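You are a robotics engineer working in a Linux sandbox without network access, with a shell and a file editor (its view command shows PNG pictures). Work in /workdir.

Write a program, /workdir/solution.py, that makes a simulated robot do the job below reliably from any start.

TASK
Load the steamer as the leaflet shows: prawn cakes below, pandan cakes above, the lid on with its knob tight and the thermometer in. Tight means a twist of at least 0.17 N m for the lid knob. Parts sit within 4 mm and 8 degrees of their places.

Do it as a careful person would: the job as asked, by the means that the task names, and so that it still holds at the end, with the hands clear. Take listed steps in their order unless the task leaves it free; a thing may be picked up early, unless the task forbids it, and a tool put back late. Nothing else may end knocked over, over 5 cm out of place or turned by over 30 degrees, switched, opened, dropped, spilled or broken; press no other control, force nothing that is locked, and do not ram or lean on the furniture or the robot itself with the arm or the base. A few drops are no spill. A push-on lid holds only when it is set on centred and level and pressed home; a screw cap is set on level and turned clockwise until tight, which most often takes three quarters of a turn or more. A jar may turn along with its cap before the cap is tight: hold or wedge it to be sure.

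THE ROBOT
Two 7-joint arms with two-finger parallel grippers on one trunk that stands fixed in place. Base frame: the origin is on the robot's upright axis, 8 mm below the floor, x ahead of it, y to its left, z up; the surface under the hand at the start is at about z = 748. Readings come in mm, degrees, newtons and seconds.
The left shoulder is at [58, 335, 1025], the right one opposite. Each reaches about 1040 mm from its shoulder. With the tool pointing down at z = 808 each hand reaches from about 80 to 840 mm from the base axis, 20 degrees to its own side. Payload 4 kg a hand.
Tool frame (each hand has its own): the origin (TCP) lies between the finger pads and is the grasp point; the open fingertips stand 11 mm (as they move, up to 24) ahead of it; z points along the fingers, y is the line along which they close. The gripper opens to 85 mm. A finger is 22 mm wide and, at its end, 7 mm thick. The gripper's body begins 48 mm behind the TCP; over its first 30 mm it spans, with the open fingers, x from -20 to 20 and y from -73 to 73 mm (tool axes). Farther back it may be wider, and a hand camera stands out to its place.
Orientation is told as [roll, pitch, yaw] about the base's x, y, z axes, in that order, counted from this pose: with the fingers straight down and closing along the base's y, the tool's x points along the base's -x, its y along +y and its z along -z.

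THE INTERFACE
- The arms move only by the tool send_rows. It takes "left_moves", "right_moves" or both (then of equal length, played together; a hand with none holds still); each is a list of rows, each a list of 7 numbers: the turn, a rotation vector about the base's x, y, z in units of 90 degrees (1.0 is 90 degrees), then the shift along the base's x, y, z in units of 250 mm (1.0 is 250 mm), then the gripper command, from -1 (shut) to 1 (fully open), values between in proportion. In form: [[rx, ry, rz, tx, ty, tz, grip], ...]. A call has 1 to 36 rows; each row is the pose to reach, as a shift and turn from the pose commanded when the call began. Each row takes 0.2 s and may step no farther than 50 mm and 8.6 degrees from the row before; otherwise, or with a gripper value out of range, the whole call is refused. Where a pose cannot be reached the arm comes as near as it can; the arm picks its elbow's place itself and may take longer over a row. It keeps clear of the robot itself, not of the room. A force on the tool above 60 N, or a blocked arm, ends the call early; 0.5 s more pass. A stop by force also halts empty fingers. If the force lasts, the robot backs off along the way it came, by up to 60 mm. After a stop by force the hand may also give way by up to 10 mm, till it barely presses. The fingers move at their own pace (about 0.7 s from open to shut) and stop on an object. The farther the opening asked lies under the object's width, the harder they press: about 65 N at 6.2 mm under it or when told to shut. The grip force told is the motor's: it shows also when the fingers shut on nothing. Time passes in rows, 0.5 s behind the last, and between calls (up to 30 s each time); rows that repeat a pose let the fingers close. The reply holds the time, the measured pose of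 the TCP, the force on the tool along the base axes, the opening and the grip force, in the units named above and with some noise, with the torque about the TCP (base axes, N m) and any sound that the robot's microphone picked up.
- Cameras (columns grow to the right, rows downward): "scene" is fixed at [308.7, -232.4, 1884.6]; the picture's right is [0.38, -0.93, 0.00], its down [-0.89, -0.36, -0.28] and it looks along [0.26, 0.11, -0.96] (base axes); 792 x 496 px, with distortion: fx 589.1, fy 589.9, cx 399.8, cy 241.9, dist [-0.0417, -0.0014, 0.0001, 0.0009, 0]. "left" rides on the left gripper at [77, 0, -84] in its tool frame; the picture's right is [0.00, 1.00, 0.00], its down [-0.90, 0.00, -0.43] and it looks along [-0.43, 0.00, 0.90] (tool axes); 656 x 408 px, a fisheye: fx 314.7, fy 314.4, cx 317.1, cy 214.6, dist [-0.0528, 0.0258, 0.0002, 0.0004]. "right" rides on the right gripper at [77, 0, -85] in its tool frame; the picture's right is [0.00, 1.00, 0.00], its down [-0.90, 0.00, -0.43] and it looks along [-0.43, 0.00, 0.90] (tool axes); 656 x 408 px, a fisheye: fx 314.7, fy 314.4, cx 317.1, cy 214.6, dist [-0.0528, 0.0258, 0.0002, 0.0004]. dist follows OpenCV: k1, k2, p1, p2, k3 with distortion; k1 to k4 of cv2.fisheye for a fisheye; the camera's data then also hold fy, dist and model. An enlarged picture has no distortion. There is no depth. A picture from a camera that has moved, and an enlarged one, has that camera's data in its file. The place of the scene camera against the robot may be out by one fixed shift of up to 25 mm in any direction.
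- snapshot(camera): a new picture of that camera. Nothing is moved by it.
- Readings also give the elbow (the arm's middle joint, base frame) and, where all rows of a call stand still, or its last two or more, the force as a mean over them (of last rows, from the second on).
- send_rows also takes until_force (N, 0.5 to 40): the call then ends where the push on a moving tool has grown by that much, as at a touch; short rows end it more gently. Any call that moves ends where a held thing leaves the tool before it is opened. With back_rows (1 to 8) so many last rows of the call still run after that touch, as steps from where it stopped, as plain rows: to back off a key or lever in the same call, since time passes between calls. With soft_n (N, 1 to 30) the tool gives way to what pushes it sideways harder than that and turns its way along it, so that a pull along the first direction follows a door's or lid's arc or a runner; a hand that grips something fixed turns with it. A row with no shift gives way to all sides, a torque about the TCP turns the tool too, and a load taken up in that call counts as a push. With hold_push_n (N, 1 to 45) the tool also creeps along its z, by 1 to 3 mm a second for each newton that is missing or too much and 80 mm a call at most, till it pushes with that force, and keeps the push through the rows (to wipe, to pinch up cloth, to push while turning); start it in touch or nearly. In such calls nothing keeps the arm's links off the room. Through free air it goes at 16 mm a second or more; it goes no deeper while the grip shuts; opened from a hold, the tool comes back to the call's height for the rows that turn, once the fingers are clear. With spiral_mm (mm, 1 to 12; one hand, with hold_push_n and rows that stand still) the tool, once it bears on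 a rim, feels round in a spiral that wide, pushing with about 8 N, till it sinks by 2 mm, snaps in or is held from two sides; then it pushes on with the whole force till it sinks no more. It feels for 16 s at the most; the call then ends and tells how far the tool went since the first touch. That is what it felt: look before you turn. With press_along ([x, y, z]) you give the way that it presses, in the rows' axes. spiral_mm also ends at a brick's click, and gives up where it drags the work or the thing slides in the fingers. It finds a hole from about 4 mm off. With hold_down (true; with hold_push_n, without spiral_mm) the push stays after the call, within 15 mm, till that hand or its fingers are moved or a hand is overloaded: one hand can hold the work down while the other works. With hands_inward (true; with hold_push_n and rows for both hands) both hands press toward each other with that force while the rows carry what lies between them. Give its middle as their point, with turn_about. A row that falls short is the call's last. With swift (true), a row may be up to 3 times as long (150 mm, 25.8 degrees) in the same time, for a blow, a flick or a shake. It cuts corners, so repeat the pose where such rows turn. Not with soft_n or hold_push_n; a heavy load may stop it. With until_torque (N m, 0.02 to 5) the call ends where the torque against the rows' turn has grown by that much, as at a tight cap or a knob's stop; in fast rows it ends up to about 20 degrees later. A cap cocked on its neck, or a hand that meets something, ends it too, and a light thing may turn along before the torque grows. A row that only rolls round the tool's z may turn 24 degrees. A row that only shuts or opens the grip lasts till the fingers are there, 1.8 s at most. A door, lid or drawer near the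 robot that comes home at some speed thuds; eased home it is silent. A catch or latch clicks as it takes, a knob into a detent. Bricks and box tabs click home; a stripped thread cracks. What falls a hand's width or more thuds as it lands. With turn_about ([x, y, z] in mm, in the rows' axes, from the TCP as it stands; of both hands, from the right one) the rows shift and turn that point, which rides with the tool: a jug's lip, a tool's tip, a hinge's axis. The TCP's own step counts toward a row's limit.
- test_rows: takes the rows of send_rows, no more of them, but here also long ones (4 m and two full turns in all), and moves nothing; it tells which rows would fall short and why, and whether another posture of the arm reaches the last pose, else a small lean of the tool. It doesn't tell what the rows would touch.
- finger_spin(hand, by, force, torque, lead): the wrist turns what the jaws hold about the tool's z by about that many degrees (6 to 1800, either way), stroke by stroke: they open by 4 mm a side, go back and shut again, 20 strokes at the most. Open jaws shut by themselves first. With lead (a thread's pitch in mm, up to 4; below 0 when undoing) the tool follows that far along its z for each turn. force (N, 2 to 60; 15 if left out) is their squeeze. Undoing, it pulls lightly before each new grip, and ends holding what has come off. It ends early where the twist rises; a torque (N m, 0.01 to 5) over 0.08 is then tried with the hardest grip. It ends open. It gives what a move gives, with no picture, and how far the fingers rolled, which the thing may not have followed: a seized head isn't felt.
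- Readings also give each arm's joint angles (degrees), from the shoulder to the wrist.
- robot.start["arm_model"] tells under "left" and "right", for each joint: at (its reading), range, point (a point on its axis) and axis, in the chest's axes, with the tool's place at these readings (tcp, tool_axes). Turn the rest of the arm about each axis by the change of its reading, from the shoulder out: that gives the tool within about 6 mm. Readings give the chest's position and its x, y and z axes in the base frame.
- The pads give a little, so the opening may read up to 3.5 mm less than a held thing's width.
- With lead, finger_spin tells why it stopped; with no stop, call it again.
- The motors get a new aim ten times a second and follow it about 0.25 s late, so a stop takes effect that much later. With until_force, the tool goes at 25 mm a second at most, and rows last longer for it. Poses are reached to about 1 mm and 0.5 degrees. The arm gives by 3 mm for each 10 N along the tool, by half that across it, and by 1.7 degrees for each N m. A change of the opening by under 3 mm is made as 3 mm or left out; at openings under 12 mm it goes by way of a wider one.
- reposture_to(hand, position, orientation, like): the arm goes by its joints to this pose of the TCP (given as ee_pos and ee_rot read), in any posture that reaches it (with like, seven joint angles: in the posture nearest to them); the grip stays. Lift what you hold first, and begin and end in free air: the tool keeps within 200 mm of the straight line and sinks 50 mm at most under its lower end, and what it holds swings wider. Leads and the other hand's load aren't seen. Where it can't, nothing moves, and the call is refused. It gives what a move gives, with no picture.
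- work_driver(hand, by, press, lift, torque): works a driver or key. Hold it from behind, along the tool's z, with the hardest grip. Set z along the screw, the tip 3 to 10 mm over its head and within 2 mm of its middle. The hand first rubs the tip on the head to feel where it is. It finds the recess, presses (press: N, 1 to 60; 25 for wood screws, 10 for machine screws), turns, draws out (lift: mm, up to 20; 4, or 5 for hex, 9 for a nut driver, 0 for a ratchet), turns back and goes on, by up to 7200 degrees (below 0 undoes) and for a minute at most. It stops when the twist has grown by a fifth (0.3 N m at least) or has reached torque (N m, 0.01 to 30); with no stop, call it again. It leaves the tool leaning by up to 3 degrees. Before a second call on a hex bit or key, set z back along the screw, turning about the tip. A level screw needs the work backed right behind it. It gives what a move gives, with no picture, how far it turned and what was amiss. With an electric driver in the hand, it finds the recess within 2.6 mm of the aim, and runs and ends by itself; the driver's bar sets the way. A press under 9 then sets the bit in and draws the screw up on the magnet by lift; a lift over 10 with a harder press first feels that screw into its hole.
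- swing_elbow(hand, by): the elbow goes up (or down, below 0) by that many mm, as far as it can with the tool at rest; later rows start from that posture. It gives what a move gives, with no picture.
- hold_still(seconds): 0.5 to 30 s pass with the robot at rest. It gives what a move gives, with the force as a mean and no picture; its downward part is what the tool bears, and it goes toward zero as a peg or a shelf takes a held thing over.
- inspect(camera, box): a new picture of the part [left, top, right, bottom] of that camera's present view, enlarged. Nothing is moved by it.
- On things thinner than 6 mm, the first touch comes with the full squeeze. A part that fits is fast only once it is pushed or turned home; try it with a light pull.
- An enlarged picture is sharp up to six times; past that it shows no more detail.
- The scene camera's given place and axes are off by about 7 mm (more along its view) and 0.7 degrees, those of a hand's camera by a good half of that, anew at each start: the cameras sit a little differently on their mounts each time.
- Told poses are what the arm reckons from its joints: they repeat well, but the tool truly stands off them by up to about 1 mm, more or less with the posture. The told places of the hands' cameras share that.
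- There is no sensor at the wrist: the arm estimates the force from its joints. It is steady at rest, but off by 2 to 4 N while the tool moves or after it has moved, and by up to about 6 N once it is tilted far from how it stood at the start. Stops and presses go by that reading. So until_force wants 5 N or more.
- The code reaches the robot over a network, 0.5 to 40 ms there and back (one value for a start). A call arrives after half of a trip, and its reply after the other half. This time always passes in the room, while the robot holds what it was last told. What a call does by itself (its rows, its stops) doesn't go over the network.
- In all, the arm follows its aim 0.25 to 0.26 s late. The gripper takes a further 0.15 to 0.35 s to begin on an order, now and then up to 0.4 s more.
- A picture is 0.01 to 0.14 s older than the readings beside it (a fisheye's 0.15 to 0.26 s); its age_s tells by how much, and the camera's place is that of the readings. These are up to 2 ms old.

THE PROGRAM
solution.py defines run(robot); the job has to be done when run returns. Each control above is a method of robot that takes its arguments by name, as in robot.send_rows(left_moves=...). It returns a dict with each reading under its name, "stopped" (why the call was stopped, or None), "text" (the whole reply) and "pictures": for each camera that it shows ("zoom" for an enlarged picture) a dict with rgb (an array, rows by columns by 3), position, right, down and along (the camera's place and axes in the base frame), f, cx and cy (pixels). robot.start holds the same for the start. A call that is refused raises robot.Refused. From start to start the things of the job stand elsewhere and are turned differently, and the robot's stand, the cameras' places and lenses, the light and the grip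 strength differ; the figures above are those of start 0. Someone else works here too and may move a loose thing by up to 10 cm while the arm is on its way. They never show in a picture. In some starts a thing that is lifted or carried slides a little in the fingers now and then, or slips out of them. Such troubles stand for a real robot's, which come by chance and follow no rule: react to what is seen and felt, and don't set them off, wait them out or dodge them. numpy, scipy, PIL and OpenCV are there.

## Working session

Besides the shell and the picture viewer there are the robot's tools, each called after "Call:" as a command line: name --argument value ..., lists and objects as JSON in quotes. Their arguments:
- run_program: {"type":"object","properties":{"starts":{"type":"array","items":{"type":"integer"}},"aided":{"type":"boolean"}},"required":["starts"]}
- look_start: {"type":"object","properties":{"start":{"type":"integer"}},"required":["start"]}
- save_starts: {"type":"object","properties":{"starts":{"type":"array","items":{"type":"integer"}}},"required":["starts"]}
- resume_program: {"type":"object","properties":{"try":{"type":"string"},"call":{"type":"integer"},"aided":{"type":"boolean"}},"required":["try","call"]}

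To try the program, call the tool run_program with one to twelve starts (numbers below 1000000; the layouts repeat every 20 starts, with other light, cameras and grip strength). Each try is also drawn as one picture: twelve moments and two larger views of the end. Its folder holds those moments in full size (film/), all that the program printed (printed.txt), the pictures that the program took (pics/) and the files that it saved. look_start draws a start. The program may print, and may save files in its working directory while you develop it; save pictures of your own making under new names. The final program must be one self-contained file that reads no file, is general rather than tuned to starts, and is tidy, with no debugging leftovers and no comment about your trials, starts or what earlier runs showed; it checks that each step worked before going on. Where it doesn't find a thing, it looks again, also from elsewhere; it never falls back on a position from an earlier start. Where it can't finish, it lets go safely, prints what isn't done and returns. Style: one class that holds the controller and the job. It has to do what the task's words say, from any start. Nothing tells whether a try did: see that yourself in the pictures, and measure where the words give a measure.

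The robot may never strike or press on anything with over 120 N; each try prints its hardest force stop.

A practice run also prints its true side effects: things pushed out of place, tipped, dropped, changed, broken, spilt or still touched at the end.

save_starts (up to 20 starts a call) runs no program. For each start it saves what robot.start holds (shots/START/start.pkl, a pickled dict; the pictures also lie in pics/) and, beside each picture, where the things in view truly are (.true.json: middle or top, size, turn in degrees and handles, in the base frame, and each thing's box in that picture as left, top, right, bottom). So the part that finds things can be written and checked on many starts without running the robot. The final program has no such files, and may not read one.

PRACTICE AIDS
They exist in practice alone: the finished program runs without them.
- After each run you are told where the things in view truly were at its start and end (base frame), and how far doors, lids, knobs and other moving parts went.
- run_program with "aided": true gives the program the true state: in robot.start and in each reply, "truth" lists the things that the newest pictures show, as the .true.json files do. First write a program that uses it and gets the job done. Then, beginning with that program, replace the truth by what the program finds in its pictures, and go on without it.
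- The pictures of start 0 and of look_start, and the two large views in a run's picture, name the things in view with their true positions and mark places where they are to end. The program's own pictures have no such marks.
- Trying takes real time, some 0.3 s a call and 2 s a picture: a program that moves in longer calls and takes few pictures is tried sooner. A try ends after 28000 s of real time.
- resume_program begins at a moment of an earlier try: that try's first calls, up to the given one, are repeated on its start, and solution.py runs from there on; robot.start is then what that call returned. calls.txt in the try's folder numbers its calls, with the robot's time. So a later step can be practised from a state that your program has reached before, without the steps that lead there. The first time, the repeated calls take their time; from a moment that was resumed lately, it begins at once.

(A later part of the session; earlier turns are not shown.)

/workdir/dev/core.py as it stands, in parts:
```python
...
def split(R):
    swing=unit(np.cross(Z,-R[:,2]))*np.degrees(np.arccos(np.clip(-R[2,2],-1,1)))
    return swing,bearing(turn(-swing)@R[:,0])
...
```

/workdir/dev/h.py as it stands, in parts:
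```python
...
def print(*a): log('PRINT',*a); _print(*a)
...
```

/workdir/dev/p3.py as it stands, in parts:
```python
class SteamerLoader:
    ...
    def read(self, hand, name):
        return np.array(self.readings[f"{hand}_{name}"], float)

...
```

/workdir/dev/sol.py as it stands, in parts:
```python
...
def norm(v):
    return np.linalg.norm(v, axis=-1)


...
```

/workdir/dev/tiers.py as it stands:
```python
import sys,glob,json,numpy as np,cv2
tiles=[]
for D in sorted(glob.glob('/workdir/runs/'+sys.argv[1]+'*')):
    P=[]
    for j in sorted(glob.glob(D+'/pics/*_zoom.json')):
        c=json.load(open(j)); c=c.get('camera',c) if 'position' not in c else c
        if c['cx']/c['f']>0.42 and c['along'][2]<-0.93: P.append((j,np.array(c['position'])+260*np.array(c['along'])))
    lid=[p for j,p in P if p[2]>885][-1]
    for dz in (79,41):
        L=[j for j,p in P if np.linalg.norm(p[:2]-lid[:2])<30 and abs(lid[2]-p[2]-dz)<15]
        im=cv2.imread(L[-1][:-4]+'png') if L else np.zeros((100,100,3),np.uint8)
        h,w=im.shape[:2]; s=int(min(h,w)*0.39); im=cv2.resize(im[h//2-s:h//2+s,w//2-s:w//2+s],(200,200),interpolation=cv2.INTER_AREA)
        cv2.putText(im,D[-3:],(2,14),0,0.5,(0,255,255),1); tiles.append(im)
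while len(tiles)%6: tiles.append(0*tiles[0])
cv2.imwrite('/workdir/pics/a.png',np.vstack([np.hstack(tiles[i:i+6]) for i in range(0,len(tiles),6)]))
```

Call:
resume_program --try "079_start561" --call 315

```text
start 561: the program ran to its end; ended at 602 s after 0 calls; force stops 0; side effects: none; picture: runs/080_start561/film.png
truly, at the start (base frame, mm): steamer pot middle [549.0, -92.0, 773.0], turned -89.0 degrees; steamer tier middle [674.0, 254.0, 758.0], turned 50.0 degrees; prawn rice cake middle [484.0, 353.0, 748.0], turned -116.0 degrees; prawn rice cake middle [392.0, 282.0, 748.0], turned -96.0 degrees; prawn rice cake middle [490.0, 262.0, 748.0], turned 2.0 degrees; prawn rice cake middle [392.0, 137.0, 748.0], turned -18.0 degrees; prawn rice cake middle [437.0, 47.0, 748.0], turned -89.0 degrees; steamer tier middle [625.0, -300.0, 758.0], turned -90.0 degrees; pandan rice cake middle [606.0, 52.0, 748.0], turned 8.0 degrees; pandan rice cake middle [491.0, 129.0, 748.0], turned 152.0 degrees; pandan rice cake middle [399.0, 402.0, 748.0], turned -51.0 degrees; pandan rice cake middle [463.0, -315.0, 748.0], turned 131.0 degrees; pandan rice cake middle [375.0, -288.0, 748.0], turned 145.0 degrees; steamer lid middle [468.0, -559.0, 761.0], turned 179.0 degrees; thermometer middle [649.0, -649.0, 752.0], turned -170.0 degrees; lid knob middle [741.0, -448.0, 747.0], turned -52.0 degrees
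truly, at the end (base frame, mm): steamer pot middle [549.0, -92.0, 773.0], turned -89.0 degrees; steamer tier middle [549.0, -93.0, 826.0], turned 54.0 degrees; prawn rice cake middle [591.0, -61.0, 823.0], turned -80.0 degrees; prawn rice cake middle [496.0, -93.0, 823.0], turned -144.0 degrees; prawn rice cake middle [533.0, -144.0, 823.0], turned -81.0 degrees; prawn rice cake middle [533.0, -42.0, 823.0], turned -53.0 degrees; prawn rice cake middle [593.0, -124.0, 823.0], turned -88.0 degrees; steamer tier middle [550.0, -91.0, 864.0], turned -90.0 degrees; pandan rice cake middle [594.0, -59.0, 861.0], turned -159.0 degrees; pandan rice cake middle [534.0, -40.0, 861.0], turned 105.0 degrees; pandan rice cake middle [535.0, -140.0, 861.0], turned 82.0 degrees; pandan rice cake middle [594.0, -121.0, 861.0], turned 95.0 degrees; pandan rice cake middle [497.0, -90.0, 861.0], turned 134.0 degrees; steamer lid middle [549.0, -89.0, 905.0], turned -90.0 degrees; thermometer middle [649.0, -649.0, 752.0], turned -170.0 degrees; lid knob middle [549.0, -89.0, 935.0], turned -16.0 degrees
```

Call:
resume_program --try "079_start561" --call 324

```text
start 561: the program ran to its end; ended at 617 s after 0 calls; force stops 0; side effects: steam lid is still touched; steam knob is still touched; picture: runs/081_start561/film.png
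truly, at the start (base frame, mm): steamer pot middle [549.0, -92.0, 773.0], turned -89.0 degrees; steamer tier middle [674.0, 254.0, 758.0], turned 50.0 degrees; prawn rice cake middle [484.0, 353.0, 748.0], turned -116.0 degrees; prawn rice cake middle [392.0, 282.0, 748.0], turned -96.0 degrees; prawn rice cake middle [490.0, 262.0, 748.0], turned 2.0 degrees; prawn rice cake middle [392.0, 137.0, 748.0], turned -18.0 degrees; prawn rice cake middle [437.0, 47.0, 748.0], turned -89.0 degrees; steamer tier middle [625.0, -300.0, 758.0], turned -90.0 degrees; pandan rice cake middle [606.0, 52.0, 748.0], turned 8.0 degrees; pandan rice cake middle [491.0, 129.0, 748.0], turned 152.0 degrees; pandan rice cake middle [399.0, 402.0, 748.0], turned -51.0 degrees; pandan rice cake middle [463.0, -315.0, 748.0], turned 131.0 degrees; pandan rice cake middle [375.0, -288.0, 748.0], turned 145.0 degrees; steamer lid middle [468.0, -559.0, 761.0], turned 179.0 degrees; thermometer middle [649.0, -649.0, 752.0], turned -170.0 degrees; lid knob middle [741.0, -448.0, 747.0], turned -52.0 degrees
truly, at the end (base frame, mm): steamer pot middle [549.0, -92.0, 773.0], turned -89.0 degrees; steamer tier middle [548.0, -91.0, 826.0], turned 54.0 degrees; steamer tier middle [550.0, -90.0, 864.0], turned -91.0 degrees; steamer lid middle [550.0, -91.0, 907.0], turned -91.0 degrees; thermometer middle [649.0, -649.0, 752.0], turned -170.0 degrees; lid knob middle [551.0, -91.0, 937.0], turned -17.0 degrees; steamer leaflet middle [880.0, -122.0, 868.0], turned -88.0 degrees; thermometer rest middle [639.0, -514.0, 752.0], turned -90.0 degrees
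```

```bash
cd /workdir; awk '$1>314 && $1<393{printf "%s:%.1f ",$1,$2-p} {p=$2}' runs/079_start561/calls.txt; echo
```

```text
315:0.0 316:5.8 317:1.7 318:1.1 319:1.1 320:0.7 321:0.7 322:0.7 323:1.4 324:1.3 325:3.0 326:1.3 327:1.1 328:2.9 329:1.3 330:1.1 331:2.9 332:1.4 333:1.1 334:3.1 335:1.2 336:1.3 337:3.0 338:1.3 339:1.1 340:2.9 341:1.2 342:1.1 343:2.9 344:1.3 345:1.1 346:3.0 347:1.4 348:1.1 349:3.0 350:1.3 351:1.1 352:2.8 353:1.3 354:1.1 355:2.9 356:1.3 357:1.1 358:2.9 359:1.5 360:1.6 361:2.9 362:1.3 363:1.1 364:2.8 365:1.3 366:1.3 367:0.9 368:1.2 369:0.9 370:0.9 371:1.9 372:1.1 373:0.9 374:0.9 375:0.9 376:0.9 377:0.9 378:0.9 379:0.9 380:1.1 381:0.9 382:0.9 383:1.0 384:1.1 385:0.9 386:0.7 387:1.8 388:0.9 389:0.9 390:3.7 391:3.2 392:2.3 
```

```bash
cd /workdir; cat > solution.py <<'EOF'
def run(robot):
    r = robot.start
    print({k: r[k] for k in r if k.startswith("right_") and "joint" not in k and "elbow" not in k})
    seen = set()
    for cam in ("left", "right"):
        for t in robot.snapshot(camera=cam)["truth"]:
            if "cake" in t["name"] or "tier" in t["name"] or "lid" in t["name"]:
                seen.add((t["name"][:11], *t["centre"], t["yaw"], t["tilt"]))
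    print(sorted(seen))
EOF
```

```text
(no output)
```

Call:
resume_program --try "079_start561" --call 319 --aided true

```text
start 561: the program ran to its end; ended at 612 s after 2 calls; force stops 0; side effects: steam lid is still touched; picture: runs/082_start561/film.png
truly, at the start (base frame, mm): steamer pot middle [549.0, -92.0, 773.0], turned -89.0 degrees; steamer tier middle [674.0, 254.0, 758.0], turned 50.0 degrees; prawn rice cake middle [484.0, 353.0, 748.0], turned -116.0 degrees; prawn rice cake middle [392.0, 282.0, 748.0], turned -96.0 degrees; prawn rice cake middle [490.0, 262.0, 748.0], turned 2.0 degrees; prawn rice cake middle [392.0, 137.0, 748.0], turned -18.0 degrees; prawn rice cake middle [437.0, 47.0, 748.0], turned -89.0 degrees; steamer tier middle [625.0, -300.0, 758.0], turned -90.0 degrees; pandan rice cake middle [606.0, 52.0, 748.0], turned 8.0 degrees; pandan rice cake middle [491.0, 129.0, 748.0], turned 152.0 degrees; pandan rice cake middle [399.0, 402.0, 748.0], turned -51.0 degrees; pandan rice cake middle [463.0, -315.0, 748.0], turned 131.0 degrees; pandan rice cake middle [375.0, -288.0, 748.0], turned 145.0 degrees; steamer lid middle [468.0, -559.0, 761.0], turned 179.0 degrees; thermometer middle [649.0, -649.0, 752.0], turned -170.0 degrees; lid knob middle [741.0, -448.0, 747.0], turned -52.0 degrees
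truly, at the end (base frame, mm): steamer pot middle [549.0, -92.0, 773.0], turned -89.0 degrees; steamer tier middle [549.0, -93.0, 826.0], turned 54.0 degrees; steamer tier middle [550.0, -91.0, 864.0], turned -90.0 degrees; steamer lid middle [550.0, -89.0, 905.0], turned -90.0 degrees; thermometer middle [649.0, -649.0, 752.0], turned -170.0 degrees; lid knob middle [550.0, -89.0, 935.0], turned -16.0 degrees; steamer leaflet middle [880.0, -122.0, 868.0], turned -88.0 degrees; thermometer rest middle [639.0, -514.0, 752.0], turned -90.0 degrees
{'right_ee_pos': [550.0, -155.9, 926.6], 'right_ee_rot': [0.0, -54.7, 90.0], 'right_contact_force': [0.6, 1.3, 0.6], 'right_mean force': [0.69, 1.16, 0.67], 'right_moment': [0.05, -0.1, 0.3], 'right_opening': 15.9, 'right_gripper_force': 15.5}
[('lid knob', 550.0, -89.0, 935.0, -16.0, 0), ('steamer lid', 550.0, -89.0, 905.0, -90.0, 0), ('steamer tie', 549.0, -93.0, 826.0, 54.0, 0), ('steamer tie', 550.0, -91.0, 864.0, -90.0, 0)]
```

```bash
cd /workdir; cat > dev/xa.py <<'EOF'
import numpy as np
def run(robot):
    last = {}
    def state(tag):
        seen = {}
        for cam in ("left",):
            for t in robot.snapshot(camera=cam)["truth"]:
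                c = t["centre"]
                if "cake" in t["name"]: seen[t["name"][:2] + str(int((np.degrees(np.arctan2(c[1] + 92, c[0] - 549)) % 360) // 72))] = (int(t["yaw"]), t["tilt"])
                elif "tier" in t["name"] or "r lid" in t["name"]: seen["T%d" % (c[2] // 40 - 19)] = (int(c[0] - 549), int(c[1] + 92), int(c[2] % 10), int(t["yaw"]), t["tilt"])
        print(tag, {k: v for k, v in sorted(seen.items()) if last.get(k) != v}); last.update(seen)
    def go(h, by, o, n=1):
        robot.send_rows(**{h + "_moves": [[0, 0, 0, *(np.array(by) / 250 * (k + 1) / n), o / 42.5 - 1] for k in range(n)]})
    go("left", [0, 0, 110], 85, 4); state("start")
    go("right", [0, 0, 3.5], 14.5); state("lift")
    go("right", [0, 0, 0], 0); state("pinch")
    go("right", [0.7, -1.8, 0], 0); state("shift")
EOF
cp dev/xa.py solution.py
```

```text
(no output)
```

Call:
resume_program --try "079_start561" --call 319 --aided true

```text
start 561: the program ran to its end; ended at 617 s after 8 calls; force stops 0; side effects: steam lid is still touched; picture: runs/083_start561/film.png
truly, at the start (base frame, mm): steamer pot middle [549.0, -92.0, 773.0], turned -89.0 degrees; steamer tier middle [674.0, 254.0, 758.0], turned 50.0 degrees; prawn rice cake middle [484.0, 353.0, 748.0], turned -116.0 degrees; prawn rice cake middle [392.0, 282.0, 748.0], turned -96.0 degrees; prawn rice cake middle [490.0, 262.0, 748.0], turned 2.0 degrees; prawn rice cake middle [392.0, 137.0, 748.0], turned -18.0 degrees; prawn rice cake middle [437.0, 47.0, 748.0], turned -89.0 degrees; steamer tier middle [625.0, -300.0, 758.0], turned -90.0 degrees; pandan rice cake middle [606.0, 52.0, 748.0], turned 8.0 degrees; pandan rice cake middle [491.0, 129.0, 748.0], turned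 152.0 degrees; pandan rice cake middle [399.0, 402.0, 748.0], turned -51.0 degrees; pandan rice cake middle [463.0, -315.0, 748.0], turned 131.0 degrees; pandan rice cake middle [375.0, -288.0, 748.0], turned 145.0 degrees; steamer lid middle [468.0, -559.0, 761.0], turned 179.0 degrees; thermometer middle [649.0, -649.0, 752.0], turned -170.0 degrees; lid knob middle [741.0, -448.0, 747.0], turned -52.0 degrees
truly, at the end (base frame, mm): steamer pot middle [549.0, -92.0, 773.0], turned -89.0 degrees; steamer tier middle [548.0, -91.0, 826.0], turned 54.0 degrees; steamer tier middle [550.0, -91.0, 864.0], turned -91.0 degrees; steamer lid middle [552.0, -91.0, 907.0], turned -91.0 degrees; thermometer middle [649.0, -649.0, 752.0], turned -170.0 degrees; lid knob middle [552.0, -91.0, 937.0], turned -17.0 degrees; steamer leaflet middle [880.0, -122.0, 868.0], turned -88.0 degrees; thermometer rest middle [639.0, -514.0, 752.0], turned -90.0 degrees
start {'T1': (-1, 1, 6, 54, 0), 'T2': (1, 1, 4, -91, 0), 'T3': (2, 2, 5, -91, 0)}
lift {'T3': (1, 2, 7, -91, 1)}
pinch {'T3': (1, 3, 7, -91, 1)}
shift {'T3': (3, 1, 7, -91, 1)}
```

```bash
cd /workdir; python3 - <<'EOF'
s=open('dev/xa.py').read().split('    go("left", [0, 0, 110]')[0]
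s+='''    import cv2
    P = [robot.snapshot(camera="right")["pictures"]["right"]["rgb"]]
    go("right", [0, 0, 0], 24); P.append(robot.snapshot(camera="right")["pictures"]["right"]["rgb"])
    go("right", [0, 0, 22], 24); P.append(robot.snapshot(camera="right")["pictures"]["right"]["rgb"])
    cv2.imwrite("fork.png", np.hstack([p[40:380, 130:510] for p in P])[..., ::-1])
'''
open('solution.py','w').write(s)
EOF
```

```text
(no output)
```

Call:
resume_program --try "079_start561" --call 319 --aided true

```text
start 561: the program ran to its end; ended at 614 s after 5 calls; force stops 0; side effects: none; picture: runs/084_start561/film.png
truly, at the start (base frame, mm): steamer pot middle [549.0, -92.0, 773.0], turned -89.0 degrees; steamer tier middle [674.0, 254.0, 758.0], turned 50.0 degrees; prawn rice cake middle [484.0, 353.0, 748.0], turned -116.0 degrees; prawn rice cake middle [392.0, 282.0, 748.0], turned -96.0 degrees; prawn rice cake middle [490.0, 262.0, 748.0], turned 2.0 degrees; prawn rice cake middle [392.0, 137.0, 748.0], turned -18.0 degrees; prawn rice cake middle [437.0, 47.0, 748.0], turned -89.0 degrees; steamer tier middle [625.0, -300.0, 758.0], turned -90.0 degrees; pandan rice cake middle [606.0, 52.0, 748.0], turned 8.0 degrees; pandan rice cake middle [491.0, 129.0, 748.0], turned 152.0 degrees; pandan rice cake middle [399.0, 402.0, 748.0], turned -51.0 degrees; pandan rice cake middle [463.0, -315.0, 748.0], turned 131.0 degrees; pandan rice cake middle [375.0, -288.0, 748.0], turned 145.0 degrees; steamer lid middle [468.0, -559.0, 761.0], turned 179.0 degrees; thermometer middle [649.0, -649.0, 752.0], turned -170.0 degrees; lid knob middle [741.0, -448.0, 747.0], turned -52.0 degrees
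truly, at the end (base frame, mm): steamer pot middle [549.0, -92.0, 773.0], turned -89.0 degrees; steamer tier middle [549.0, -93.0, 826.0], turned 54.0 degrees; steamer tier middle [550.0, -91.0, 864.0], turned -90.0 degrees; steamer lid middle [550.0, -89.0, 905.0], turned -90.0 degrees; thermometer middle [649.0, -649.0, 752.0], turned -170.0 degrees; lid knob middle [550.0, -89.0, 935.0], turned -16.0 degrees; steamer leaflet middle [880.0, -122.0, 868.0], turned -88.0 degrees; thermometer rest middle [639.0, -514.0, 752.0], turned -90.0 degrees
```

View /workdir/runs/084_start561/fork.png

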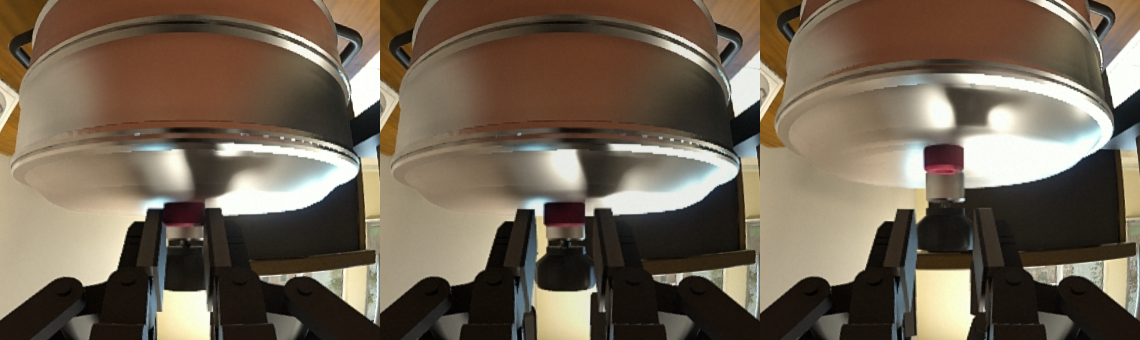

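```bash
cd /workdir; cp dev/final_v11.py solution.py; cmp solution.py runs/079_start561/solution.py && echo restored
```

```text
restored
```

```bash
cd /workdir/dev; python3 - <<'EOF'
s=open('tiers.py').read()
s=s.replace("    for dz in (79,41):\n","    first_lid=[j for j,p in P if p[2]>885 and np.linalg.norm(p-lid)<14][0]; P=[(j,p) for j,p in P if j<first_lid]\n    for dz in (79,41):\n")
open('tiers.py','w').write(s)
EOF
python3 tiers.py 079; cd ..; cmp solution.py runs/079_start560/solution.py && python3 -m py_compile solution.py && wc -l solution.py
```

```text
1596 solution.py
```

View /workdir/pics/a.png

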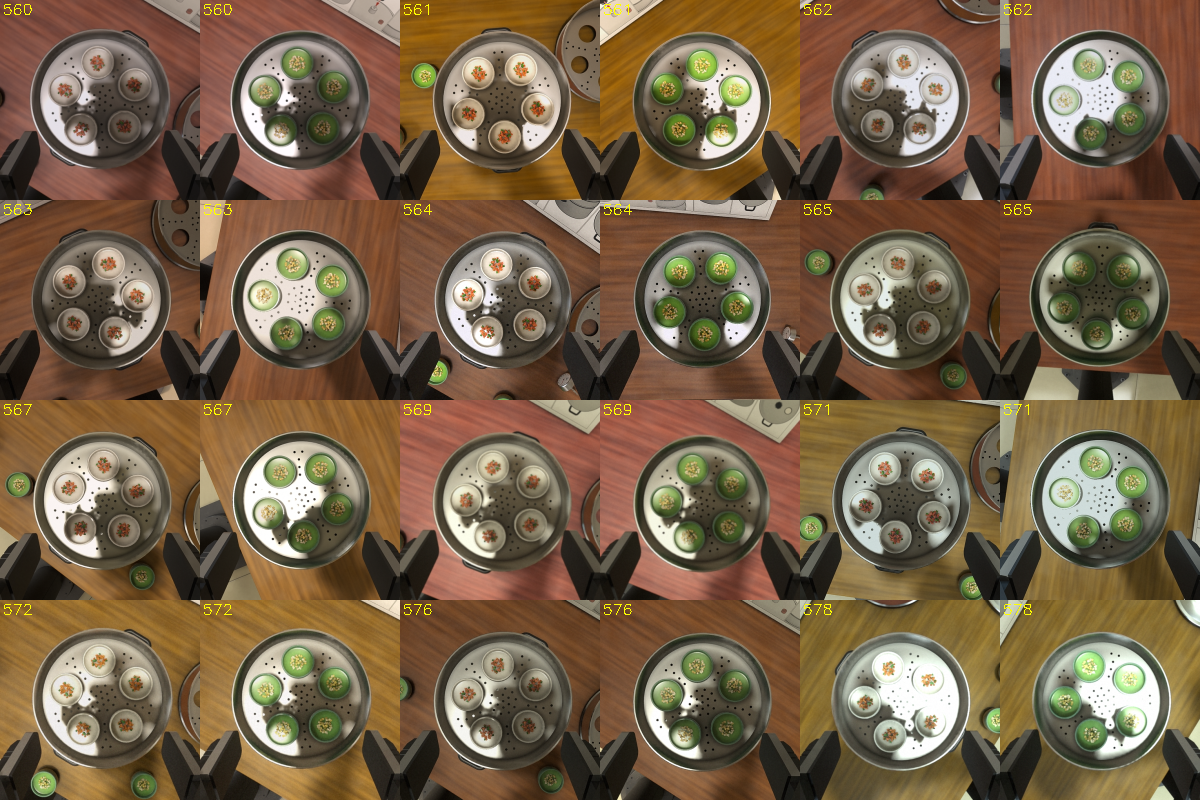

